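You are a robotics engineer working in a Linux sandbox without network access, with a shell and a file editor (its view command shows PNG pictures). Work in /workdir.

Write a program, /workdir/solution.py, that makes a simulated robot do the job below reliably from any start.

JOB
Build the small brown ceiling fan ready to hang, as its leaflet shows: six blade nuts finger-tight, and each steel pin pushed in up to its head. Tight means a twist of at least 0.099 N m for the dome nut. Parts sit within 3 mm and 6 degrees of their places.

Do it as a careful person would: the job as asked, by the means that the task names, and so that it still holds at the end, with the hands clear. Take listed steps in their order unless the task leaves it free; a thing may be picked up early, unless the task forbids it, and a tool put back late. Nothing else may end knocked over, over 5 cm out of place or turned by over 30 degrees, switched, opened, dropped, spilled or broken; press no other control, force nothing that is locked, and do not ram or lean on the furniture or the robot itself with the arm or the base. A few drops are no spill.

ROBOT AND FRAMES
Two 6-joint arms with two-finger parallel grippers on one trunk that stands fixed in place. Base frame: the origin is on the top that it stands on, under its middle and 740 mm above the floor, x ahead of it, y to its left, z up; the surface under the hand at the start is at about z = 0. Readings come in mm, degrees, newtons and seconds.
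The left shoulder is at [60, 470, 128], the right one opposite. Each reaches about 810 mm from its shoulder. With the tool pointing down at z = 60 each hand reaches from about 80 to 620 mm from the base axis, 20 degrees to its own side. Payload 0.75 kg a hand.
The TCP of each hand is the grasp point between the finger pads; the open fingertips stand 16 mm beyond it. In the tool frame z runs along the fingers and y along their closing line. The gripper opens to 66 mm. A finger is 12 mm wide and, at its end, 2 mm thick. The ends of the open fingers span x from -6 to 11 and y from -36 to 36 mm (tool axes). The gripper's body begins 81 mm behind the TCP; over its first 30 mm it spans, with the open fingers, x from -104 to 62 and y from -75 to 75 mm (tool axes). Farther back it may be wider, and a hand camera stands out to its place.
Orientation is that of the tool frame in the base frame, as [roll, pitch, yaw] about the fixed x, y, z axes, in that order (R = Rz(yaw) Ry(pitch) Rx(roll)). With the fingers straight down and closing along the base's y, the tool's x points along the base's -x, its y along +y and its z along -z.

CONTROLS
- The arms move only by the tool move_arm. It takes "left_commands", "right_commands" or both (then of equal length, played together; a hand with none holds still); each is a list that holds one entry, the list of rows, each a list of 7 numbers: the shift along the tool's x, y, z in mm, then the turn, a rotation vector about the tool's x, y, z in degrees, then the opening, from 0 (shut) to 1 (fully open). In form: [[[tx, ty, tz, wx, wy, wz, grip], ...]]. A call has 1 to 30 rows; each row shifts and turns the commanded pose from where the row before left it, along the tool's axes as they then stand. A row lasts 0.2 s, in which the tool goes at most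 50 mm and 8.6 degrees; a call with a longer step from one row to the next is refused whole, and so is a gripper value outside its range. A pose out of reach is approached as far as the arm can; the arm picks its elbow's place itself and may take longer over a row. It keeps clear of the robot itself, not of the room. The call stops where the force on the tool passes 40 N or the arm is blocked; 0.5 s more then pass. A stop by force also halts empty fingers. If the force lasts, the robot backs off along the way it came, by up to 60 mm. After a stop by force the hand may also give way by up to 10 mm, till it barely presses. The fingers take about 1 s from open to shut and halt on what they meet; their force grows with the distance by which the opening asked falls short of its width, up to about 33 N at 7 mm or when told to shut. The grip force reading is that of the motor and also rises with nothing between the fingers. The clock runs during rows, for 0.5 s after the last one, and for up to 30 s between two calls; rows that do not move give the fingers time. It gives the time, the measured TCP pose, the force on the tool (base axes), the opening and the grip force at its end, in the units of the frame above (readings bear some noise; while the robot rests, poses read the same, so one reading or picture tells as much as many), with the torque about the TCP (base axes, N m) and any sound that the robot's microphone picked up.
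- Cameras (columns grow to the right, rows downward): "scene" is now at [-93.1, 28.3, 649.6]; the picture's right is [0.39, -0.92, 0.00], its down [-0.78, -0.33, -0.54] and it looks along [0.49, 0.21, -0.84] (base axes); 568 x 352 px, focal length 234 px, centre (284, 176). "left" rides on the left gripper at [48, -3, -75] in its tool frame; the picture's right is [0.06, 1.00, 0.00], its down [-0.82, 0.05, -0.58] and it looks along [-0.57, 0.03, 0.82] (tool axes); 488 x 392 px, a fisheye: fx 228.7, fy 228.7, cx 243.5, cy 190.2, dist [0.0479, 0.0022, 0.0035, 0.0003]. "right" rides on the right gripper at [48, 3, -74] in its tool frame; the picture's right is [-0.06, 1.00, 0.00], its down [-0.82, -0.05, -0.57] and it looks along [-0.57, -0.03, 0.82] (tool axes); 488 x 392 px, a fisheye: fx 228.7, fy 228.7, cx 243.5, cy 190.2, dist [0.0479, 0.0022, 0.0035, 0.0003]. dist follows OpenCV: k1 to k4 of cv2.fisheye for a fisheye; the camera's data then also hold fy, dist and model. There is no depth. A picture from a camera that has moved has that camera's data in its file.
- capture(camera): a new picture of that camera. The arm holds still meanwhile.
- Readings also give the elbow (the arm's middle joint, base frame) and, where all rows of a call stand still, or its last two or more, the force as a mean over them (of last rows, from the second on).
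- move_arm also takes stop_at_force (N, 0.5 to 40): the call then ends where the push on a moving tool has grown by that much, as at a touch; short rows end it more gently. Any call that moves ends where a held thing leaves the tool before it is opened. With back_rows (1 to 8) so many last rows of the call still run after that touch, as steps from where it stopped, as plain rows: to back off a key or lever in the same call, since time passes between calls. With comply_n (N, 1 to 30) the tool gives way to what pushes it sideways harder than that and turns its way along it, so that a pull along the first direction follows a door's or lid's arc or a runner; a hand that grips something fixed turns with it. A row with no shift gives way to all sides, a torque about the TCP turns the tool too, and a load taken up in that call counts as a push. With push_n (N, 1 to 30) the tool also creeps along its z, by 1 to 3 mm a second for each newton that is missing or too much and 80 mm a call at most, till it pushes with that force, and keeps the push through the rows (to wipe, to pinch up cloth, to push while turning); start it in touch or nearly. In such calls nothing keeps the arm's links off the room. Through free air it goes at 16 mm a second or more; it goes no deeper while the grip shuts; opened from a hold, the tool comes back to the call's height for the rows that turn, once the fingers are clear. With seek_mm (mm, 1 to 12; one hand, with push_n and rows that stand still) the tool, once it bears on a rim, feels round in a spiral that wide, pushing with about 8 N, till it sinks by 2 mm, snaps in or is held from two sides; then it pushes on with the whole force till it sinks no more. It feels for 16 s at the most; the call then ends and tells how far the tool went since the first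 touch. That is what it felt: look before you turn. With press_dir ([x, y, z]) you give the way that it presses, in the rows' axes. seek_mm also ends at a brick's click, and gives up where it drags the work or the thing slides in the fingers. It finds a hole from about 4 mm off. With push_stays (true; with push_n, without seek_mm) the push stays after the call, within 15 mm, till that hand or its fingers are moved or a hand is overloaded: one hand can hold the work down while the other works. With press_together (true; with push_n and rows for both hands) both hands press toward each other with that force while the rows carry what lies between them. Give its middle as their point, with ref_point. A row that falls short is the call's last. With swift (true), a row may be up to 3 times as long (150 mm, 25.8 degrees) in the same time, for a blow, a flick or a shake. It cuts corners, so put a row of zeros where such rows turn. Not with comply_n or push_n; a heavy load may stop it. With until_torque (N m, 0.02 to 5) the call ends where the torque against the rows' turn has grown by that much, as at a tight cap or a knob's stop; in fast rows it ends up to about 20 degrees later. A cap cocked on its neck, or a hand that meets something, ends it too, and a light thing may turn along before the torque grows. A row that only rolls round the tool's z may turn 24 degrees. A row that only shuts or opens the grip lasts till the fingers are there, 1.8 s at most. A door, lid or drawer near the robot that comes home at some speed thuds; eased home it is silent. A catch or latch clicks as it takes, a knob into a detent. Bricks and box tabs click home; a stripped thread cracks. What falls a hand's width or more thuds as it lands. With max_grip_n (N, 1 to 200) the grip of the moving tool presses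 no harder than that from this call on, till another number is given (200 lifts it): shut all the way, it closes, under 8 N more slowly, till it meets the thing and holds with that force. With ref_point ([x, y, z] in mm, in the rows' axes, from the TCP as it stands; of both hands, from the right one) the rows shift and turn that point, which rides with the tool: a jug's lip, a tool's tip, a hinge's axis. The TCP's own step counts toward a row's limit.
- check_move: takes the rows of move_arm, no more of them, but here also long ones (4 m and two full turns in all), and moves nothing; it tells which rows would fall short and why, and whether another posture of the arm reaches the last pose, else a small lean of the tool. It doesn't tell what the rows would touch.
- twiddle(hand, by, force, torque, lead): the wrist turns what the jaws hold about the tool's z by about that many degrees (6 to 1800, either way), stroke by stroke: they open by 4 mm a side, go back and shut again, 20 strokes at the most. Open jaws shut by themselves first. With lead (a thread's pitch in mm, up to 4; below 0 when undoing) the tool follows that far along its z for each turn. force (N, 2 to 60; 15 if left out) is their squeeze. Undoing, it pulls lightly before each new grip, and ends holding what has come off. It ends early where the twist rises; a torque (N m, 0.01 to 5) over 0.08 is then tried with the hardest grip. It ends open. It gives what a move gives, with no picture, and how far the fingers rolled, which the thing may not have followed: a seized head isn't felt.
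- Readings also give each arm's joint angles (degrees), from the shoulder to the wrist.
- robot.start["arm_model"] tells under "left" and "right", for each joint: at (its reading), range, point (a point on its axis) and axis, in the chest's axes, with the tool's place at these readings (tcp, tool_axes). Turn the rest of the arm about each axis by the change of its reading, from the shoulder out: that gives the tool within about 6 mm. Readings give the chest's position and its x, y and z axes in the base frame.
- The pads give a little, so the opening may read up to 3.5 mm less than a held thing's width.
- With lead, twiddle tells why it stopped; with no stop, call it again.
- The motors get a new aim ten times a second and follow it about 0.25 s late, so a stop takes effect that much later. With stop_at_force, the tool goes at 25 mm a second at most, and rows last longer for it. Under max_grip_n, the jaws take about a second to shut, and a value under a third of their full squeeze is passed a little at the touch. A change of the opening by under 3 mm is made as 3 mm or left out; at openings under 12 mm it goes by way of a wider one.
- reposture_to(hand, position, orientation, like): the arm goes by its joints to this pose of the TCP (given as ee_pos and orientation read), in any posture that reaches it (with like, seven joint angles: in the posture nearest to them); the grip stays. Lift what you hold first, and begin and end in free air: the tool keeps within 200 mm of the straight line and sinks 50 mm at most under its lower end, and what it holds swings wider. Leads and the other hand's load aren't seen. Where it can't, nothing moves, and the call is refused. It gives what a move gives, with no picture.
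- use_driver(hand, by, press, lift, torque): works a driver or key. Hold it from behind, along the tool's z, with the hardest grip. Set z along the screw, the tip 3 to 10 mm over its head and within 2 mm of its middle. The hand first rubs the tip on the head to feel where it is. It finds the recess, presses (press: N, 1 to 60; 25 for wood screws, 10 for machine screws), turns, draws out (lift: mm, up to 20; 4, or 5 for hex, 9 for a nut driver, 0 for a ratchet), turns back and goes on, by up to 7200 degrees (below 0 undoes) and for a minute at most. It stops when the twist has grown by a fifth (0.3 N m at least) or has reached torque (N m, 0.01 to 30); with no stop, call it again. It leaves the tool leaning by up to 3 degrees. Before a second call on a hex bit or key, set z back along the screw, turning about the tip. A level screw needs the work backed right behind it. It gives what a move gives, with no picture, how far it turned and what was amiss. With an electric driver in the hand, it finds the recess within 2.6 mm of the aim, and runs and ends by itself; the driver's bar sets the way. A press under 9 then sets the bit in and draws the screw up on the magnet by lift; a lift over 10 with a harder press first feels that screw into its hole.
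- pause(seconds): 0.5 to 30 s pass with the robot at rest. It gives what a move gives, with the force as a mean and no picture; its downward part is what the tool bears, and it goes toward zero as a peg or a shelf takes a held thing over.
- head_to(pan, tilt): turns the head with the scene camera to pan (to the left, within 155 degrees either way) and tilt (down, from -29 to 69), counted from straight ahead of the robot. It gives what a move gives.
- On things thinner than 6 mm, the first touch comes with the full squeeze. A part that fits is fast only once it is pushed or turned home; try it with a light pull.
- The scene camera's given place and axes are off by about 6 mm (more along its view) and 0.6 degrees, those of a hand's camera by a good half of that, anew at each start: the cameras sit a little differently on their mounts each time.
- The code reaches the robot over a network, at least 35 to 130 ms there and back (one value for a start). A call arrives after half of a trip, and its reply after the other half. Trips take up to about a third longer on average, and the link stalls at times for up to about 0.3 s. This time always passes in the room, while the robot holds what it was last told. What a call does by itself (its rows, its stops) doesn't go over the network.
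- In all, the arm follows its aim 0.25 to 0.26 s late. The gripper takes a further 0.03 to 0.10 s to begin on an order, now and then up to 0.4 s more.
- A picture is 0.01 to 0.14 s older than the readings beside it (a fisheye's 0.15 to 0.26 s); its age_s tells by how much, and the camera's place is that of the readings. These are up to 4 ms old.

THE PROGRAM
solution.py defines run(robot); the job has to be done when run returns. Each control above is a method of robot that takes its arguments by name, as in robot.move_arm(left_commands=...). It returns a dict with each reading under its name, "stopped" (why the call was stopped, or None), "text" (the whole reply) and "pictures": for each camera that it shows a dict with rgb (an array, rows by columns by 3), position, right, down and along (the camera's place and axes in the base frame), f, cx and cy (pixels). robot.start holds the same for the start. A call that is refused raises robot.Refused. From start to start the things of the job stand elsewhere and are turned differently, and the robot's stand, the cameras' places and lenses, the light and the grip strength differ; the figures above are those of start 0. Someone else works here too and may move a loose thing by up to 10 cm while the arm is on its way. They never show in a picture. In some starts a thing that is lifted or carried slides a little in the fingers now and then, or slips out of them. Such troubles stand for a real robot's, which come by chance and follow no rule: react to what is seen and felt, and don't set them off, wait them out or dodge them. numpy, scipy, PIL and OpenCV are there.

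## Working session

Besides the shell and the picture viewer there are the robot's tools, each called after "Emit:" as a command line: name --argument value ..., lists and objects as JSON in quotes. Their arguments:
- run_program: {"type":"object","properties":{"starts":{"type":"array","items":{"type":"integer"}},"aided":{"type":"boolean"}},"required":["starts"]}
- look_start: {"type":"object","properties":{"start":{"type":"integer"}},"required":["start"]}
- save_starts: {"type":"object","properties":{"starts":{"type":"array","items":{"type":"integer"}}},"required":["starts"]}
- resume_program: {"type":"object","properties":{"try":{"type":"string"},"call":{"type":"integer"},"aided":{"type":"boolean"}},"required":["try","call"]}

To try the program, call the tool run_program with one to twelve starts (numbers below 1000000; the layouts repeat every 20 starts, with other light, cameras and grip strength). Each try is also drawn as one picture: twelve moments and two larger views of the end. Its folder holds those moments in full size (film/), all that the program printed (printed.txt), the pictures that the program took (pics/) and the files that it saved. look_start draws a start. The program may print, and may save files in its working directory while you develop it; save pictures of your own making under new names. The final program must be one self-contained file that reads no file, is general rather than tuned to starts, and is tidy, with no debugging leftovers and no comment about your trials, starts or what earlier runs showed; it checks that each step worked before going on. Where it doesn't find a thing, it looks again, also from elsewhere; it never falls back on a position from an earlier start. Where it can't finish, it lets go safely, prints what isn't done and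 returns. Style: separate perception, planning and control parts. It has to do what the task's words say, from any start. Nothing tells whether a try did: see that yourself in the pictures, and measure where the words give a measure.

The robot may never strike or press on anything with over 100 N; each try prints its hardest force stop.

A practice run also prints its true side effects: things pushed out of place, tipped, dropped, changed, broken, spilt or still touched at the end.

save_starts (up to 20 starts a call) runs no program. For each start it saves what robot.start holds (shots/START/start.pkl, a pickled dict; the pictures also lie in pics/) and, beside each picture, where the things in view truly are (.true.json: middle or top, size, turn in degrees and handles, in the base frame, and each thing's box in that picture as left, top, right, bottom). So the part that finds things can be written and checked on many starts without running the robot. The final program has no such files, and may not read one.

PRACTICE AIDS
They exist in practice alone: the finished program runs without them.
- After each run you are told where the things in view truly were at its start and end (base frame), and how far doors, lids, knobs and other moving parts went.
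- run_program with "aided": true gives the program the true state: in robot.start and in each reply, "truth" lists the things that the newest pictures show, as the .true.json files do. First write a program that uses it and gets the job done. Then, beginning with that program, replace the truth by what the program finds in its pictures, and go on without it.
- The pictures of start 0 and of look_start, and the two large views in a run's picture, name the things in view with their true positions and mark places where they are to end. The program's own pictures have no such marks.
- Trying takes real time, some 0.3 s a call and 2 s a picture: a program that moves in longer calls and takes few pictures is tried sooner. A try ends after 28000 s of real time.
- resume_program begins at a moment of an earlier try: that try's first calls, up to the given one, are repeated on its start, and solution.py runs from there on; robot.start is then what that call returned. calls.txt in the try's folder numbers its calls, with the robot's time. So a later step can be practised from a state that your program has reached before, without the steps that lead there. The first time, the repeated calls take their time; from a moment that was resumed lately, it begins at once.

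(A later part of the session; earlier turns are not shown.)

```bash
cd /workdir; sed -n 1,240p src/j_handling.py
```

```text
# ======================================================================================
# Control: taking, carrying and leaving parts under the eye of the hand's camera
# ======================================================================================

PADS = shift(4, 0, 8)
TRIALS = ((0, 0), (0, 0), (1.4, 0), (-1.4, 0), (2.9, 0), (-2.9, 0), (0, 1.3), (0, -1.3), (4.4, 0), (-4.4, 0))
MOST_SLIDE = {NUT: (2, 2, 3.5, 6, 6, 20), BLADE: (9, 4, 5, 6, 18, 6)}
PIN_INSIDE, PIN_DROOP = 24.0, 0.5
MOUTH_PROBES = ((0, 1.7), (0, -1.5), (-1.8, 0.6), (1.8, 0.6), (0, 3.2))
BORE_PROBES = ((-1.8, 0), (1.8, 0), (0, 1.8), (0, -1.8), (-3.2, 0), (3.2, 0))


class Missing(Trouble):
    """A part is not where it was thought to be."""

    def __init__(self, thing):
        super().__init__(f"the {thing.kind.name} is not where it was")
        self.thing = thing


class Jammed(Trouble):
    """A pin does not pass, so the holes may be out of line."""


class Hold:
    """A part in the fingers: its pose in the tool's axes with the doubt about it, and the opening that it makes."""

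    def __init__(self, thing, grasp, seen, width):
        self.thing, self.grasp, self.width, self.mounts = thing, grasp, width, grasp.mounts
        slid = difference(PADS, seen @ grasp.T @ PADS) * (1, 0, 1, 0, 1, 0)
        self.T = nudged(PADS, slid) @ inv(PADS) @ inv(grasp.T)
        self.pivot = 0.3 if thing.kind is NUT else 1.0
        self.C = spread([0.8, 0.5, 0.8, 0.8, 2.5 * self.pivot, 3 if thing.kind is ROD else 1], PADS, self.T)

    @property
    def skin(self):
        return apply(self.T, self.thing.kind.skin)

    @property
    def slid(self):
        """How the part has shifted and turned between the pads, from where the grasp should have it."""
        return difference(PADS, self.T @ self.grasp.T @ PADS)


def fit_near_or_far(mesh, T, near, far, view, blockers=None):
    """A fit within the near covariance, unless one within the far covariance is clearly better."""
    found = fit(mesh, [(T, near)], [view], blockers)
    if found.support < 0.8:
        other = fit(mesh, [(T, far)], [view], blockers, keep=3)
        if other.score > found.score + 0.07 and other.count > 0.75 * found.count:
            return other
    return found


def convincing(found, kind):
    return found.support > 0.55 * kind.clarity and found.count > 20


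class Handling(Workshop):
    """Moves parts about."""

    def go_to(self, arm, tool):
        q = arm.planner.posture(tool)
        if q is None:
            raise Trouble("a pose is out of reach")
        self.move(arm, q)

    def see_loose(self, thing, view, doubt=2.5):
        """Fit a resting part near where it is thought to be."""
        round_ = not thing.kind.period and abs(thing.T[2, 2]) > 0.99
        guesses = [on_table(thing.T, doubt, 0.1 if round_ else 4)]
        found = fit(thing.kind.mesh, guesses, [view], blockers_of(self.room.others(thing)))
        if convincing(found, thing.kind) and found.support + 0.5 * found.contrast > 0.75 * thing.kind.clarity:
            thing.T = found.T
        elif not thing.confirmed:
            raise Missing(thing)
        thing.confirmed = False

    def see_held(self, arm, view):
        """Follow the held part in the fingers, also where it has slid toward their tips and swung round."""
        hold, tool, kind = arm.hold, arm.tool, arm.hold.thing.kind
        self.feel_held(arm)
        near = hold.C + spread([0.3, 0.05, 0.3, 0.1, hold.pivot, 0.1], PADS, hold.T)
        far = hold.C + spread([3, 0.3, 4, 0.5, 2.5 if kind is PIN else 7, 1], PADS, hold.T)
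        far[2, 2] += 10 ** 2 * (kind is ROD)
        blockers = blockers_of(self.room.others(hold.thing))
        found = fit_near_or_far(kind.mesh, tool @ hold.T, near, far, view, blockers)
        if found.support < 0.68 * kind.clarity:
            guesses = [(tool @ PADS @ shift(z=z) @ turn(y=angle) @ inv(PADS) @ hold.T, far)
                       for z in (0, 8) for angle in range(-36, 37, 12)]
            swung = fit(kind.mesh, guesses, [view], blockers, keep=3)
            better = swung.score > found.score + 0.12 and swung.count > found.count / 2
            found = swung if better and swung.support > 0.65 * kind.clarity else found
        if found.support > 0.45 * kind.clarity:
            hold.T, hold.C = inv(tool) @ found.T, found.C
        hold.thing.T = tool @ hold.T

    @staticmethod
    def feel_held(arm):
        hold = arm.hold
        hold.thing.T = arm.tool @ hold.T
        if arm.width < hold.width - min(3.0, 0.8 * hold.width):
            raise Missing(hold.thing)

    def see_fan(self, view):
        """Follow the fan over the table. Gives the motor's pose as it seems here, with the arm's own errors."""
        firm, motor = [t for t in self.room.things if t.firm], self.motor.T
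        error = spread([0.5] * 3 + [0.15] * 3, view.T, motor)
        near, far = (error + spread([s, s, 0, 0, 0, s]) for s in (1.2, 5))
        mesh = sum((t.kind.mesh.at(inv(motor) @ t.T) for t in firm), Mesh())
        found = fit_near_or_far(mesh, motor, near, far, view, blockers_of(self.room.others(*firm)))
        if not convincing(found, MOTOR) or found.count < 60:
            return motor
        change = level(found.T) @ inv(motor)
        for thing in self.room.things:
            if thing.fitted:
                thing.T = change @ thing.T
        return found.T

    def see_host(self, host, view):
        """The pose of a part of the fan as it seems here."""
        guess = self.see_fan(view) @ inv(self.motor.T) @ host.T
        if host.firm:
            return guess
        C = host.play + spread([0.7] * 3 + [0.15] * 3, view.T, guess)
        found = fit(host.kind.mesh, [(guess, C)], [view], blockers_of(self.room.others(host)))
        return found.T if convincing(found, host.kind) else guess

    def take(self, arm, thing, stance):
        """Grasp a part. A resting one is sighted from close by first, and lifted afterwards.

        The table is mapped by the left arm, so where the right one sees a part a little off, it is that arm which errs.
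        """
        grasp, turning, before = stance.grasp, inv(thing.T) @ stance.T, thing.T
        arm.grip = grasp.opening / FULL_OPENING
        self.go_to(arm, moved(stance.tool, stance.back))
        if not thing.fitted:
            self.see_loose(thing, arm.look(), 2.5 if arm is self.left else 4)
            off = apply(before, grasp.point) - apply(thing.T, grasp.point)
            if arm is self.right and np.linalg.norm(off) < 12:
                arm.calibration.base, thing.T = moved(arm.calibration.base, off), moved(thing.T, off)
            elif np.linalg.norm(off) > 7:
                raise Trouble(f"the {thing.kind.name} has moved")
        tool, back = thing.T @ turning @ grasp.T, unit(stance.back)
        arm.line(moved(tool, stance.back / 2), 9, rest=0)
        arm.line(moved(tool, 4 * back), 7)
        arm.settle(moved(tool, 4 * back), (0, 0, 12), back, 0.6)
        arm.line(moved(arm.tool, back * ((tool - arm.tool)[:3, 3] @ back)), 3, touching=True)
        if thing.kind is NUT and grasp.mounts and abs(difference(tool, arm.tool)[0]) > 0.8:
            arm.settle(moved(tool, 0.7 * back), (0, 0, 12), back, 0.6, tries=3)
        width = arm.open_to(0, max_grip_n=SQUEEZE.get(thing.kind, 200))
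        if not max(grasp.width - 3.5, 0.3 * grasp.width) < width < grasp.width + 1:
            arm.open_to(grasp.opening)
            raise Missing(thing)
        thing.T = thing.T @ turning
        arm.carry(Hold(thing, grasp, inv(arm.tool) @ thing.T, width))
        if not thing.fitted:
            arm.line(moved(arm.tool, stance.way), 8)
            self.see_held(arm, arm.look())

    def put(self, arm, stance):
        """Lay the held part on the table; squarely even if it has slid in the fingers, where the hand has the room."""
        thing, obstacles = arm.hold.thing, self.room.obstacles([arm.hold.thing])

        def squared():
            T = stance.T @ inv(arm.hold.T)
            gap = arm.planner.least_gap([moved(T, stance.way), T], obstacles, arm.width)
            return T if gap >= -1.5 else stance.tool

        self.go_to(arm, moved(squared(), stance.way))
        self.see_held(arm, arm.look())
        tool = squared()
        hand, part = (apply(tool, skin)[:, 2].min() for skin in (hand_skin(arm.width)[0], arm.hold.skin))
        goal = moved(tool @ arm.hold.T, -min(hand - 1.5, max(part, -12)) * EZ)
        arm.line(moved(goal, 0.3 * stance.way) @ inv(arm.hold.T), 8, rest=0, touching=part < -12)
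        arm.line(moved(goal, 5 * EZ) @ inv(arm.hold.T), 4, touching=part < -12)
        self.advance(arm, goal, EZ, -1)
        self.let_go(arm, stance.back)
        thing.T = moved(stance.T, (thing.T - stance.T)[:3, 3] * (1, 1, 0))
        self.see_loose(thing, arm.look())

    def align(self, arm, joint, host, seat):
        """Hold the part at the joint's peek, as pictures show it and its host. Gives the host's pose."""
        hold = arm.hold

        def tool(T):
            return T @ pose(joint.peek) @ seat @ inv(hold.T)

        def make_sure():
            last = host.T @ moved(seat, joint.short * joint.way) @ inv(hold.T)
            gap = arm.planner.least_gap([last], self.room.obstacles([hold.thing]), arm.width)
            cocked = (np.abs(hold.slid) > MOST_SLIDE.get(joint.kind, np.inf)).any()
            if gap < -4 or cocked or arm.width < 0.6 * hold.grasp.width:
                hold.mounts = False
                raise Trouble(f"the {joint.kind.name} has slid in the fingers")

        make_sure()
        self.go_to(arm, tool(host.T))
        for _ in range(3):
            view = arm.look()
            self.see_held(arm, view)
            make_sure()
            seen = self.see_host(host, view)
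            aim = moved(tool(host.T), ((seen - host.T) @ seat)[:3, 3])
            step = difference(arm.tool, aim)
            if np.linalg.norm(step[:3]) < 6 and np.linalg.norm(step[3:]) < 4:
                break
            arm.line(aim)
        return seen

    @staticmethod
    def poise(arm, goal, way, point, within=0.6):
        """Stop the held part short of its place by that way, with a point of it exactly in line."""
        tool = moved(goal, way) @ inv(arm.hold.T)
        arm.line(moved(tool, 6 * unit(way)), 9, rest=0, touching=True)
        arm.line(tool, 4)
        arm.settle(tool, apply(arm.hold.T, point), way, within)

    def advance(self, arm, goal, way, short):
        """Go straight on against a way till the held part is that short of its place. Gives the distance left."""
        left = self.left_to(arm, goal, way)
        guard = {"stop_at_force": 24} if left > short + 12 else {}
        arm.line(moved(arm.tool, way * (short - left)), 3 if abs(left - short) < 20 else 5, touching=True, **guard)
        return self.left_to(arm, goal, way)

    def left_to(self, arm, goal, way):
        self.feel_held(arm)
        return (arm.hold.thing.T - goal)[:3, 3] @ way

    def back_off(self, arm, joint, goal, way):
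        arm.relax()
        self.advance(arm, goal, way, joint.peek @ joint.way)

    def insert(self, arm, joint, host, seat):
        """Slide the held part onto its seat, in stages. Where it does not go in, back off and aim anew.

        Pictures tell least about depth, so the further trials stray farthest along the camera's line of sight.
        """
```

```bash
cd /workdir; sed -n 60,260p src/k_job.py; for r in runs/035_start*; do echo $r $(grep -c "nut has slid" $r/printed.txt); done; for r in runs/034_start*; do echo $r $(grep -c "nut has slid" $r/printed.txt); done
```

```text
        mast = [(lump, self.motor.T) for lump in MAST if kind not in (BLADE, NUT, ROD)]
        return mast + (self.shadow(joints, [0]) if kind is not BLADE else [])

    def plan(self, arm, thing, ends):
        start = Place(thing.T, thing.kind.period)
        return plan_transfer(arm.planner, thing.kind, start, ends, self.room.obstacles([thing]), arm.q)

    def holds(self, thing, obstacles):
        """Pairs of an arm and a stance in which it can take a part."""
        return ((arm, s) for arm in (self.left, self.right) for s in ways_to_take(arm.planner, thing, obstacles, arm.q))

    def handy(self, kind, spot, obstacles):
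        """Whether the left hand could take a part from a spot in a good grasp for mounting it."""
        grasps = [grasp for grasp in GRASPS[kind] if grasp.mounts and grasp.cost < 0.4]
        return any(stances_at(self.left.planner, kind, [Place(spot.T, kind.period)], obstacles, self.left.q, grasps))

    def choose_berth(self):
        """Pick the spot at which the right hand can lay a blade down for the left one."""
        room, fan = self.room, self.shadow(self.open_joints)
        lumps = room.fixtures + room.boards + room.holders + lumps_of([self.motor]) + fan
        right, obstacles, self.berth = self.right, Obstacles(lumps), room.fixtures
        for spot in itertools.islice(free_spots(BLADE, np.eye(4), lumps, self.motor.T[:3, 3] * (0.5, 0, 0)), 30):
            if (best_stance(right.planner, BLADE, [spot], GRASPS[BLADE][0], obstacles, right.q)
                    and self.handy(BLADE, spot, obstacles)):
                self.berth = [(lump, spot.T) for lump in BLADE.lumps]
                return

    def move_to(self, thing, holds, spots):
        """Take a part to the first of the spots that one of the holds allows. Tells whether there was one."""
        obstacles = self.room.obstacles([thing])
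        for spot in spots if holds else ():
            options = [(first.cost + last.cost + 2 * (arm is self.right), arm) for arm, first in holds
                       for last in stances_at(arm.planner, thing.kind, [spot], obstacles, arm.q, [first.grasp])]
            if options:
                self.relocate(min(options, key=lambda option: option[0])[1], thing, spot)
                return True
        return False

    def park(self, thing, depth=0):
        """Move a part to a free spot from which the left arm can take it, and stand it up if it has fallen.

        A fallen part may have to be turned round as it lies first, or what keeps the hands off it moved away.
        """
        room, kind, arm = self.room, thing.kind, self.left
        holds = list(self.holds(thing, room.obstacles([thing])))
        lumps = self.taken_room(thing) + lumps_of([thing] if kind is not BLADE else [])
        later = room.obstacles([thing], self.outlook(kind, self.open_joints))
        best, *fallen = bare_rests(kind)

        def handy_spots():
            spots = itertools.islice(free_spots(kind, best, lumps, thing.T[:3, 3]), 40)
            return (spot for spot in spots if self.handy(kind, spot, later))

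        if self.move_to(thing, holds, handy_spots()):
            return
        if holds and fallen and tilt_of(thing.T) > 30:
            grasps = [s.grasp for s in stances_at(arm.planner, kind, list(handy_spots()), later, arm.q)]
            rest = min(fallen, key=lambda T: np.abs(np.abs(T[2, :3]) - np.abs(thing.T[2, :3])).sum())
            spots = itertools.islice(free_spots(kind, rest, lumps, thing.T[:3, 3]), 250)
            if self.move_to(thing, holds, (spot for spot in spots
                                           if any(stances_at(arm.planner, kind, [spot], later, arm.q, grasps)))):
                return
        others = sorted((t for t in room.loose() if t is not thing), key=lambda t: distance(t.T, thing.T))
        for rank, other in enumerate(others if depth < 2 else []):
            if holds:
                hinders = kind is BLADE and other.kind is not BLADE and Obstacles(self.berth).gap_to(other) < 12
            else:
                hinders = rank < 5 and any(self.holds(thing, room.obstacles([thing, other])))
            if hinders:
                return self.park(other, depth + 1)
        self.shove(thing)

    def shove(self, thing):
        """Push a part that no grasp helps with into the open, and look where it has got to."""
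        for length, arm in itertools.product((60, 30), (self.left, self.right)):
            plan = plan_shove(arm.planner, thing, self.room.obstacles([thing]), length)
            if plan:
                break
        else:
            raise Trouble(f"no way to move the {thing.kind.name} aside")
        tool, way = plan
        if arm is self.right:
            self.call_right_arm()
        arm.open_to(0)
        self.go_to(arm, tool @ shift(z=-APPROACH))
        arm.line(tool, 6, touching=True, stop_at_force=20)
        arm.line(moved(tool, way), 4, touching=True, stop_at_force=18)
        thing.T = moved(thing.T, 0.9 * (arm.tool - tool)[:3, 3] * (1, 1, 0))
        for back in (0, APPROACH):
            arm.line(tool @ shift(z=-back), 6, touching=True)
        self.forget(thing)
        self.find_lost()

    def taken_room(self, thing):
        """The lumps among which a part has to be laid down. The berth is kept for blades that are out of reach."""
        room = self.room
        berth = self.berth if thing.kind is not BLADE and room.loose(BLADE) else []
        return (room.fixtures + room.boards + room.holders + lumps_of(room.others(thing))
                + self.shadow(self.open_joints) + berth)

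    def relocate(self, arm, thing, spot):
        if arm is self.right:
            self.call_right_arm()
        plan = self.plan(arm, thing, [spot])
        if not plan:
            raise Trouble(f"no way to move the {thing.kind.name} aside")
        self.take(arm, thing, plan[0])
        self.put(arm, plan[1])
        self.go_home(self.right)

    def put_down(self, arm):
        """Lay whatever a hand holds on a free spot, best on one that suits the way it sits in the fingers now."""
        room, thing, actual = self.room, arm.hold.thing, copy.copy(arm.hold.grasp)
        lumps, obstacles, actual.T = self.taken_room(thing), room.obstacles([thing]), inv(arm.hold.T)
        for rest, grasp in itertools.product(bare_rests(thing.kind), (actual, arm.hold.grasp)):
            for spot in itertools.islice(free_spots(thing.kind, rest, lumps, thing.T[:3, 3]), 60):
                stance = best_stance(arm.planner, thing.kind, [spot], grasp, obstacles, arm.q)
                if stance:
                    return self.put(arm, stance)
        raise Trouble(f"no room to put the {thing.kind.name} down")

    def empty_hands(self):
        for arm in (self.right, self.left):
            if arm.hold:
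                self.put_down(arm)
            self.go_home(self.right)

    def clear_for(self, joint):
        """Move aside what a blade would cover."""
        self.empty_hands()
        room, shadow = self.room, Obstacles(self.shadow([joint]))

        def covered(thing):
            gap = shadow.gap_to(thing)
            later = room.obstacles(room.loose(), self.outlook(thing.kind, [joint]))
            return gap < 8 or gap < 120 and not any(ways_to_take(self.left.planner, thing, later, self.left.q))

        for _ in range(len(room.things)):
            thing = next((t for t in room.loose() if t.kind is not BLADE and covered(t)), None)
            if not thing:
                return
            self.park(thing)

    def fetch(self, joint, host):
        """Take a part for a joint. Gives its seat in the host's frame, turned as the hand can best reach it."""
        arm, kind, ends = self.left, joint.kind, [joint.place(host)]

        def turned_seat(stance):
            return joint.seat @ pose(R=(inv(ends[0].T) @ stance.T)[:3, :3])

        if arm.hold and arm.hold.thing.kind is kind and arm.hold.mounts:
            stance = best_stance(arm.planner, kind, ends, arm.hold.grasp, self.room.obstacles([arm.hold.thing]), arm.q)
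            if stance:
                return turned_seat(stance)
        self.empty_hands()
        for _ in range(5):
            things = self.room.loose(kind) or self.search(kind)
            if not things:
                raise Trouble(f"no {kind.name} is to be found")
            covered = Obstacles(self.shadow(self.open_joints) or self.room.fixtures)
            things.sort(key=covered.gap_to if kind is NUT else lambda t: np.linalg.norm(t.middle - arm.chain.shoulder))
            for thing in things:
                if kind is ROD and tilt_of(thing.T) < 10:
                    self.find_holes(thing)
                plan = self.plan(arm, thing, ends)
                if plan:
                    self.take(arm, thing, plan[0])
                    return turned_seat(plan[1])
            self.park(things[0])
        raise Trouble(f"no way to fetch the {kind.name}")

    def find_holes(self, rod):
        """Look at the standing rod from several sides to tell which way its cross holes run."""
        views = [self.look_at(self.left, apply(rod.T, (0, 0, 60)), 150, ranked(yaw, 45)) for yaw in (-125, -65)]
        rod.T = drilled(rod.T, ROD_BORES, [view for view in views if view], range(0, 180, 2))


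class Assembly(Fetching):
    """Builds the fan."""

    def __init__(self, robot):
        super().__init__(robot)
        self.seated, self.done, self.friction = {}, [], [0.065]

    def host_of(self, joint):
        return next(t for t in self.room.things if t.fitted and t.kind is joint.host)

    def seat(self, joint, thing, proud=0.0):
        """Count a part as one of the fan's."""
        host, A = self.host_of(joint), carried(inv(joint.seat))
        thing.T = host.T @ moved(joint.seat, proud * joint.way)
        thing.fitted, thing.play = True, joint.play + A @ host.play @ A.T
        self.seated[joint] = thing

    def measure(self, joint, view, seen):
        """Where a part sits, from its seat on the host as seen and in the seat's axes; None if it does not show."""
        thing, seat, way = self.seated[joint], seen @ joint.seat, joint.seat[:3, :3].T @ joint.way
        near, far = (joint.play + np.diag(np.r_[s * way, 0, 0, spin * (joint.period == 180)] ** 2)
                     for s, spin in ((1.5, 2), (8, 12)))
        guess = seat @ inv(self.host_of(joint).T @ joint.seat) @ thing.T
        found = fit_near_or_far(thing.kind.mesh, guess, near, far, view, blockers_of(self.room.others(thing)))
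runs/035_start68 0
runs/035_start69 0
runs/035_start70 0
runs/035_start71 0
runs/035_start72 0
runs/035_start73 0
runs/035_start74 0
runs/035_start75 0
runs/034_start60 0
runs/034_start61 0
runs/034_start62 0
runs/034_start63 0
runs/034_start64 0
runs/034_start65 0
runs/034_start66 0
runs/034_start67 0
```

```bash
cd /workdir; grep -h -i "trouble\|slid" runs/035_start*/printed.txt runs/034_start*/printed.txt | cut -c1-140 | sort | uniq -c | sort -rn | head -30; sed -n 1,80p dev/dbg.py; ls runs/036_start76 runs/035_start68 | head -40; ls runs/036_start76/pics | tail -30 | tr '\n' ' '
```

```text
      5     raise Trouble(str(trouble))
      2 <run_path>.Trouble: the left arm was stopped: out of reach
      1 <run_path>.Trouble: no way to move the nut aside
      1 <run_path>.Trouble: no bell canopy is to be found
      1 <run_path>.Trouble: a pose is out of reach
import sys,pickle,time,glob,json,os;sys.path[:0]=['/workdir/dev']
exec(compile(''.join(open(f).read() for f in sorted(glob.glob('/workdir/src/*.py'))),'/workdir/dev/sol.py','exec'))
open('/workdir/dev/sol.py','w').write(''.join(open(f).read() for f in sorted(glob.glob('/workdir/src/*.py'))))
np.set_printoptions(precision=2,suppress=True,linewidth=200)
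NOB=np.zeros((0,3,3))
def draw(view,items=(),s=2,size=None,centre=None,mask=False,text=''):
    H,W=view.rgb.shape[:2];g=-1 if view.dist is not None else 1
    m=view.size/2 if centre is None else view.project(np.array(centre,float));w,h=(W,H) if size is None else (size,size)
    A=np.array([[g*s,0,s*w/2-g*s*m[0]],[0,g*s,s*h/2-g*s*m[1]]],float);src=view.rgb[...,::-1].copy()
    if mask: src[cv2.morphologyEx(view.free,cv2.MORPH_GRADIENT,np.ones((2,2)))>0]=(255,0,255)
    im=cv2.warpAffine(src,A,(int(w*s),int(h*s)),flags=cv2.INTER_CUBIC)
    for it in items:
        o=Outline(view,it[0],it[1],it[3] if len(it)>3 else NOB,2000)
        for p in view.project(apply(it[1],o.local))@A[:,:2].T+A[:,2]: cv2.circle(im,tuple(p.round().astype(int)),0,it[2] if len(it)>2 else (0,255,0),-1)
    cv2.putText(im,str(text),(3,14),0,.45,(0,255,255));return im
def sheet(ims,cols,out='/workdir/view/a.png'):
    h=max(i.shape[0] for i in ims);w=max(i.shape[1] for i in ims);M=np.zeros((h*-(-len(ims)//cols),w*cols,3),np.uint8)
    for k,i in enumerate(ims): M[k//cols*h:k//cols*h+i.shape[0],k%cols*w:k%cols*w+i.shape[1]]=i
    cv2.imwrite(out,M)
def start(s): return pickle.load(open(f'/workdir/shots/{s}/start.pkl','rb'))
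def readpose(r,side): return pose(r[side+'_ee_pos'],Rotation.from_euler('xyz',r[side+'_orientation'],degrees=True).as_matrix())
exec(open('/workdir/dev/harness.py').read())
def ck(run,n=None):
    f=glob.glob(f'/workdir/runs/{run}*')[0] if '_' not in run else f'/workdir/runs/{run}'
    p=sorted(glob.glob(f+'/ck_*.pkl'),key=lambda p:int(p.split('_')[-1][:-4]))[-1] if n is None else f+'/ck_%03d.pkl'%n
    return _load(p,Replayer(f,int(p.split('_')[-1][:-4])))
def views_of(run,job,upto=None):
    R=Replayer(f'/workdir/runs/{run}'); out=[]
    last=dict(R.start)
    for n in R.log:
        if n!='start': last.update({k:v for k,v in R.log[n][2].items() if 'joint' in k or 'width' in k})
        if n!='start' and R.log[n][0]=='capture' and (upto is None or n<=upto):
            r=R.reply(n); side=R.log[n][1]['camera']
            if side=='scene': continue
            arm=getattr(job,side); pic=r['pictures'][side]; q=arm.chain.solve(given_pose(pic)@inv(arm.calibration.given_mount),arm.chain.angles(last[side+'_joint angles']))
            v=arm.view_of(pic,q,last[side+'_gripper_width']); v.n=n; v.truth=r.get('truth'); v.tool=arm.calibration.tool(q); out.append(v)
    return out
def true_things(run):
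    R=Replayer(f'/workdir/runs/{run}'); T={}
    for n in R.log:
        for t in (R.log[n] if n=='start' else R.log[n][2]).get('truth') or []: T[t['name']+str(t['centre'])]=t
    return list(T.values())
runs/035_start68:
calls.txt
ck_045.pkl
ck_073.pkl
ck_1026.pkl
ck_1056.pkl
ck_1107.pkl
ck_1259.pkl
ck_1313.pkl
ck_1317.pkl
ck_144.pkl
ck_214.pkl
ck_232.pkl
ck_331.pkl
ck_400.pkl
ck_466.pkl
ck_482.pkl
ck_580.pkl
ck_682.pkl
ck_776.pkl
ck_795.pkl
ck_837.pkl
ck_894.pkl
ck_929.pkl
ck_980.pkl
dbg_049.jpg
dbg_077.jpg
dbg_1029.jpg
dbg_1059.jpg
dbg_1110.jpg
dbg_1172.jpg
dbg_1234.jpg
dbg_1263.jpg
dbg_1317.jpg
dbg_148.jpg
dbg_219.jpg
dbg_234.jpg
dbg_320.jpg
dbg_334.jpg
dbg_404.jpg
700_left.json 700_left.png 707_left.json 707_left.png 711_left.json 711_left.png 722_left.json 722_left.png 728_left.json 728_left.png 730_left.json 730_left.png 740_left.json 740_left.png 747_left.json 747_left.png 750_left.json 750_left.png 758_left.json 758_left.png 763_left.json 763_left.png 772_left.json 772_left.png 774_left.json 774_left.png 781_left.json 781_left.png 788_left.json 788_left.png 
```

```bash
cd /workdir; sed -n 260,460p src/k_job.py; tail -60 runs/036_start76/calls.txt | cut -c1-160
```

```text
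        found = fit_near_or_far(thing.kind.mesh, guess, near, far, view, blockers_of(self.room.others(thing)))
        return difference(seat, found.T) if convincing(found, thing.kind) else None

    def inspect(self, joint):
        """Measure a part, from further sides if need be. One that shows from none counts as missing."""
        arm, host = self.left, self.host_of(joint)
        for side in (joint.side, (-40, 45), (-100, 30)):
            target = apply(host.T @ joint.seat, (0, 0, 12))
            view = self.look_at(arm, target, 130, ranked(*side)) if side else arm.look()
            off = view and self.measure(joint, view, self.see_host(host, view))
            if off is not None:
                return off
        raise Missing(self.seated.pop(joint))

    def reseat(self, joint, off, short=-2.5):
        """Take hold of a part that sits proud or turned, and bring it that near to its seat."""
        arm, thing, host = self.left, self.seated[joint], self.host_of(joint)
        thing.T = nudged(host.T @ joint.seat, off)
        place, obstacles = joint.place(host, 3), self.room.obstacles([thing])
        place.T = thing.T
        stances = [best_stance(arm.planner, thing.kind, [place], grasp, obstacles, arm.q, carrying=False)
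                   for grasp in GRASPS[thing.kind] if grasp.mounts]
        if not any(stances):
            raise Trouble(f"the {thing.kind.name} cannot be reached to set it right")
        stance = min(filter(None, stances), key=lambda s: s.cost + s.grasp.cost)
        goal = host.T @ joint.seat @ inv(thing.T) @ stance.T
        self.take(arm, thing, stance)
        try:
            arm.line(pose(thing.T[:3, 3], goal[:3, :3]) @ inv(arm.hold.T), 3, touching=True)
            self.advance(arm, goal, unit(place.way), short)
        finally:
            self.let_go(arm)
            self.seat(joint, thing, max(short, 0))

    def bring(self, joint):
        """Fetch a part and put it on. One that slips from the fingers on the way in may have dropped into place."""
        arm, host = self.left, self.host_of(joint)
        seat = self.fetch(joint, host)
        thing = arm.hold.thing
        try:
            (self.insert_pin if joint.kind is PIN else self.insert)(arm, joint, host, seat)
        except Missing:
            if np.linalg.norm((thing.T - host.T @ seat)[:3, 3]) > joint.depth + 1:
                raise
        except Jammed:
            self.line_up_holes(host)
            raise
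        self.let_go(arm)
        self.seat(joint, thing, joint.depth - PIN_INSIDE if joint.kind is PIN else 0)

    def set_right(self, joint):
        """See that a part is down on its seat and, where its turn matters, square."""
        for attempt in range(4):
            off = self.inspect(joint)
            proud = joint.seat[:3, :3] @ off[:3] @ joint.way
            twist = abs(off[5]) if joint.period == 180 else 0
            if proud < {ROD: 2.5, SHACKLE: 2.5, REEL: 3.5}.get(joint.kind, 5.5) + 0.5 * attempt and twist < 4 + attempt:
                return self.seat(joint, self.seated[joint])
            self.reseat(joint, off)
        raise Trouble(f"the {joint.kind.name} does not sit in its place")

    def line_up_holes(self, host):
        """Lay the pin aside, and set right the parts that it has to pass."""
        self.empty_hands()
        if host.kind is ROD:
            self.find_holes(host)
            host.T = host.T @ turn(z=180 * (host.T[:3, 0] @ self.motor.T[:3, 0] < 0))
        for joint in [joint for joint in self.seated if joint.kind in (host.kind, REEL)]:
            self.set_right(joint)

    def pinch(self, bore, attitude, edge, wide, turning):
        """Close the fingertips on a pin's head and on the far side of its host. Gives the opening that is left.

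        The far finger stays where it is and backs the host, so the fan is not pushed over. A good hold is then turned
        by that angle. The tilted pads twist the host, so the turn first goes that much beyond, which takes the twist
        out of the play of the parts below.
        """
        arm = self.left
        tool = pinching(bore, attitude, edge, wide)
        arm.line(tool @ shift(z=-8), 8)
        arm.settle(tool @ shift(z=-8), FINGERTIP * EZ, -tool[:3, 2], 1.0)
        arm.line(tool, 3)
        arm.settle(tool, FINGERTIP * EZ, bore[:3, 1], 0.7, slack=0.5)
        for width in np.arange(FULL_OPENING - 7, PINCHED - 5, -5):
            arm.grip = width / FULL_OPENING
            arm.line(pinching(bore, attitude, edge, max(width - 2, PINCHED)), 3, touching=True, max_grip_n=200)
            if arm.width > width + 2.5:
                break
        width, held = arm.open_to(arm.width - 6), arm.tool
        askew = wrap(heading(tool[:3, 1]) - heading(bore[:3, 1]), 180)
        for share in (0.75, -0.25) if is_home(width) else ():
            arm.line(turned(held, turning + share * askew, bore[:3, 3]), 3, touching=True)
        arm.open_to(width + 18)
        arm.line(arm.tool @ shift(z=-APPROACH), 8)
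        return width

    def press_home(self, joint):
        """Pinch a pin till it is seen to be in, with its host square. Tells whether it needed any pinch.

        The fingertips must take its head but let its point pass, which the opening shows. A pin that stands far out
        lets its head hang, so the fingers reach deeper for it.
        """
        arm, pin, host = self.left, self.seated[joint], self.host_of(joint)
        height, edge, pinched = shift(z=joint.seat[2, 3]), PINCH_EDGE, False
        for attempt in range(7):
            attitude = pinch_attitude(arm.planner, host.T @ height, joint.lean, self.room.obstacles([pin]))
            arm.grip = 1.0
            self.go_to(arm, pinching(host.T @ height, attitude, edge + APPROACH, PINCH_WIDE))
            view = arm.look()
            seen = self.see_host(host, view)
            off = self.measure(joint, view, seen)
            twist = difference(host.T, seen)[5] if host.kind is SHACKLE else 0
            proud = (0 if pinched else PIN_LENGTH - PIN_INSIDE) if off is None else -off[2]
            if proud < 1.4 + 0.2 * attempt and abs(twist) < 3.4 + 0.3 * attempt:
                self.seat(joint, pin)
                return attempt > 0
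            if proud > 23.5:
                self.reseat(joint, off, 10)
                continue
            bore, skew = pose((seen @ height)[:3, 3], host.T[:3, :3]), twist
            if off is not None:
                skew = np.clip(heading(apply(inv(bore) @ seen @ joint.seat, off[:3])) - 90, -15, 15)
            hanging, wide = proud > 17.5, max(PINCH_WIDE, 2 * proud + 14)
            width = self.pinch(bore @ turn(z=skew), attitude, edge - 3 * hanging, wide, -skew)
            pinched = is_home(width)
            if pinched:
                self.seat(joint, pin)
            elif width < PINCHED and off is None:
                self.inspect(joint)
            edge += 1.5 * np.sign(width - PINCHED) * (not pinched and not hanging)
        raise Trouble("the pin does not go in up to its head")

    def mount(self, joint):
        if joint not in self.seated:
            self.bring(joint)
        return (self.press_home if joint.kind is PIN else self.set_right)(joint)

    def set_nut(self, joint, goal):
        """Lower the held nut onto its stud. Tells whether the hand has kept its line on the way down."""
        arm = self.left
        self.poise(arm, goal, (joint.depth + 2.5) * EZ, joint.tip, 0.55)
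        self.advance(arm, goal, EZ, joint.depth - 4.5)
        return np.linalg.norm((arm.hold.thing.T - goal)[:2, 3]) < 1.4

    def turn_in(self, joint):
        """Give the held nut a first turn, seen from two opposite sides. Gives its place from its seat.

        A nut that is cocked on its stud drags the motor round; then the turn ends early and gives None.
        """
        arm, nut, views = self.left, self.left.hold.thing, []
        for angle in (STROKE - 180, 180):
            before = self.motor.T
            arm.roll(angle, rest=1)
            view = arm.look()
            self.see_held(arm, view)
            to_motor = inv(self.see_fan(view))
            if abs(difference(before, self.motor.T)[5]) > 2.5:
                return None
            view.T = to_motor @ view.T
            views.append(view)
        blockers = apply(inv(self.motor.T), blockers_of(self.room.others(nut)))
        found = fit(NUT.mesh, [on_table(to_motor @ nut.T, 1.2, 2, 1.5, 1.5)], views, blockers)
        return (found.T - joint.seat)[:3, 3]

    def start_nut(self, joint):
        """Set a nut on its stud with the wrist wound back, and see that it takes to the thread."""
        arm, motor = self.left, self.motor
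        seat = self.fetch(joint, motor)
        nut = arm.hold.thing
        seat = seat @ turn(z=arm.chain.solve(motor.T @ seat @ inv(arm.hold.T))[5] + STROKE / 2)
        for attempt in range(6):
            arm.open_to(0, max_grip_n=FIRM_GRIP)
            goal = self.align(arm, joint, motor, seat) @ seat
            if self.set_nut(joint, goal):
                wound, off = arm.q[5], self.turn_in(joint)
                limits = (1.3 + 0.1 * attempt, joint.depth - 0.8 + 0.12 * attempt)
                if off is not None and np.linalg.norm(off[:2]) < limits[0] and off[2] < limits[1]:
                    arm.carry(None)
                    self.seat(joint, nut, joint.depth - 3)
                    return arm.relax()
                arm.roll(wound - 15 - arm.q[5])
            self.back_off(arm, joint, goal, EZ)
        arm.hold.mounts = False
        raise Trouble("the nut does not take to its stud")

    def sight_nut(self, joint):
        """Look at a nut from between the open fingers. Gives its seat, turned as the nut is, and its height over it."""
        arm, nut = self.left, self.seated[joint]
        over = pose(nut.T[:3, 3] + (FINGERTIP + 8) * EZ, pointing())
        if distance(arm.tool, over) > 15:
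            over = over @ turn(z=-STROKE / 2 - arm.chain.solve(over)[5])
            arm.grip = NUT_OPENING / FULL_OPENING
            self.go_to(arm, moved(over, APPROACH * EZ))
            arm.line(moved(over, 6 * EZ), 8)
        height = (nut.T - self.motor.T @ joint.seat)[2, 3]
        for angle in (0, 90, 180):
            arm.roll(angle - STROKE / 2 - arm.q[5], NUT_OPENING, rest=1)
            view = arm.look()
            seat = self.see_fan(view) @ joint.seat
            guesses = [on_table(moved(seat, height * EZ) @ turn(z=yaw), 0.5, 6, 2.0, 0.5) for yaw in range(0, 60, 15)]
            found = fit(NUT.mesh, guesses, [view], blockers_of(self.room.others(nut)))
674 1139.2 s move_arm
675 1139.3 s capture
676 1143.0 s move_arm
677 1143.8 s move_arm
678 1146.4 s move_arm
679 1147.2 s move_arm
680 1148.0 s move_arm
681 1148.7 s move_arm
682 1151.8 s move_arm
683 1154.2 s move_arm
684 1155.6 s move_arm
685 1155.7 s capture
686 1157.9 s move_arm
687 1159.5 s move_arm
688 1160.9 s move_arm
689 1161.7 s move_arm
690 1162.7 s move_arm
691 1165.2 s move_arm
692 1165.3 s capture
693 1172.6 s move_arm
694 1174.2 s move_arm
695 1174.3 s capture
696 1175.7 s move_arm
697 1177.3 s move_arm
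698 1178.5 s move_arm
699 1179.9 s move_arm
700 1181.7 s move_arm
701 1184.3 s move_arm
702 1184.4 s capture
703 1185.7 s move_arm
704 1187.2 s move_arm
705 1193.8 s move_arm
706 1195.7 s move_arm
707 1195.8 s capture
708 1197.4 s move_arm
709 1198.8 s move_arm
710 1200.0 s move_arm
711 1201.2 s move_arm
712 1202.4 s move_arm
713 1203.5 s move_arm
714 1205.1 s move_arm
715 1207.1 s move_arm
716 1207.2 s capture
717 1209.8 s move_arm
718 1209.9 s capture
719 1213.6 s move_arm
720 1214.3 s move_arm
721 1217.1 s move_arm
722 1217.9 s move_arm
723 1220.3 s move_arm
724 1221.7 s move_arm
725 1221.7 s capture
726 1224.1 s move_arm
727 1225.7 s move_arm
728 1227.0 s move_arm
729 1227.8 s move_arm
730 1228.8 s move_arm
731 1231.4 s move_arm
732 1231.4 s capture
733 1235.6 s move_arm
```

```bash
cd /workdir; export OPENBLAS_NUM_THREADS=1; grep -c "slid" runs/035_start*/*.txt runs/034_start*/*.txt 2>/dev/null | grep -v ":0"; python - <<'E'
import cv2,glob,numpy as np
f=sorted(glob.glob('runs/036_start76/pics/*_left.png'),key=lambda p:int(p.split('/')[-1].split('_')[0]))[-24:]
ims=[]
for p in f:
    im=cv2.imread(p)[::-1,::-1][40:240,144:344].copy()
    im=cv2.resize(im,(300,300),interpolation=cv2.INTER_CUBIC);cv2.putText(im,p.split('/')[-1],(3,14),0,.45,(0,255,255));ims.append(im)
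cv2.imwrite('view/a.png',np.vstack([np.hstack(ims[i:i+6]) for i in range(0,24,6)]))
E
sed -n 1,60p dev/harness.py
```

```text
runs/035_start71/log.txt:4
runs/035_start72/log.txt:3
runs/035_start73/log.txt:2
runs/035_start74/log.txt:5
runs/035_start75/log.txt:1
runs/034_start60/log.txt:3
runs/034_start61/log.txt:4
runs/034_start63/log.txt:1
runs/034_start64/log.txt:1


# ---------------- development harness (not part of the final program) ----------------
import pickle as _pk, time as _tm, os as _os, traceback as _tb
np.set_printoptions(precision=2, suppress=True, linewidth=200)
_G = globals()
import builtins as _bi
_LOG = [None]
def print(*a, **k):
    k.pop('flush', None)
    _bi.print(*a, **k, file=_LOG[0], flush=True)
JOINTS = [j for joint, nuts in BLADE_JOINTS for j in (joint, *nuts)] + HANGER_JOINTS
class _P(_pk.Pickler):
    def persistent_id(s, o):
        if isinstance(o, Kind): return ('g', [k for k, v in _G.items() if v is o][0])
        if isinstance(o, type) and _G.get(o.__name__) is o and o.__module__ == Kind.__module__: return ('g', o.__name__)
        if isinstance(o, (Recorder, Replayer)): return ('robot', 0)
        if isinstance(o, Joint): return ('joint', JOINTS.index(o))
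    def reducer_override(s, o):
        if not isinstance(o, type) and type(o).__module__ == Kind.__module__ and _G.get(type(o).__name__) is type(o):
            d = dict(o.__dict__)
            return object.__new__, (type(o),), d
        return NotImplemented
def _load(f, robot):
    class U(_pk.Unpickler):
        def persistent_load(s, p):
            if p[0] == 'lump': return [v for k, v in RESTS.items() if k.name == p[1]][0][p[2]][2][0]
            if p[0] == 'joint': return JOINTS[p[1]]
            return robot if p[0] == 'robot' else _G[p[1]]
    return U(open(f, 'rb')).load()
def _strip(r):
    r = dict(r)
    if r.get('pictures'): r['pictures'] = {c: {k: v for k, v in p.items() if k != 'rgb'} for c, p in r['pictures'].items()}
    return r
class Recorder:
    live = True
    def __init__(s, robot, n=0):
        s.r, s.start, s.Refused, s.n, s.log, s.wall = robot, robot.start, robot.Refused, n, {}, {}
        s.log['start'] = robot.start; s.truth = robot.start.get('truth'); s.t = 0
    def __getattr__(s, name):
        def call(**k):
            t = _tm.time()
            try: r = getattr(s.r, name)(**k)
            except s.Refused as e:
                print('REFUSED', name, e); raise
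            s.n += 1; s.log[s.n] = (name, k, _strip(r)); s.wall[name] = s.wall.get(name, 0) + _tm.time() - t
            s.truth = r.get('truth', s.truth); s.t = r.get('t', s.t)
            extra = [l for l in r.get('text', '').split('\n') if not (l.startswith('stops so far') or l.startswith(('t:', 'left_', 'right_', 'chest', 'head pan', 'truth', 'left joints allow', 'right joints allow')))]
            if extra and name != 'capture': print('   #%d %s:' % (s.n, name), ' | '.join(extra)[:600])
            return r
        return call
    def save(s): _pk.dump(s.log, open('log.pkl', 'wb'))
class Replayer:
    live = False
    class Refused(Exception): pass
    def __init__(s, folder, n=0):
        s.f, s.n, s.log = folder, n, _pk.load(open(folder + '/log.pkl', 'rb')); s.start = s.log['start']; s.truth = None; s.t = 0; s.wall = {}
    def reply(s, n):
        r = dict(s.log[n][2])
        if r.get('pictures'):
```

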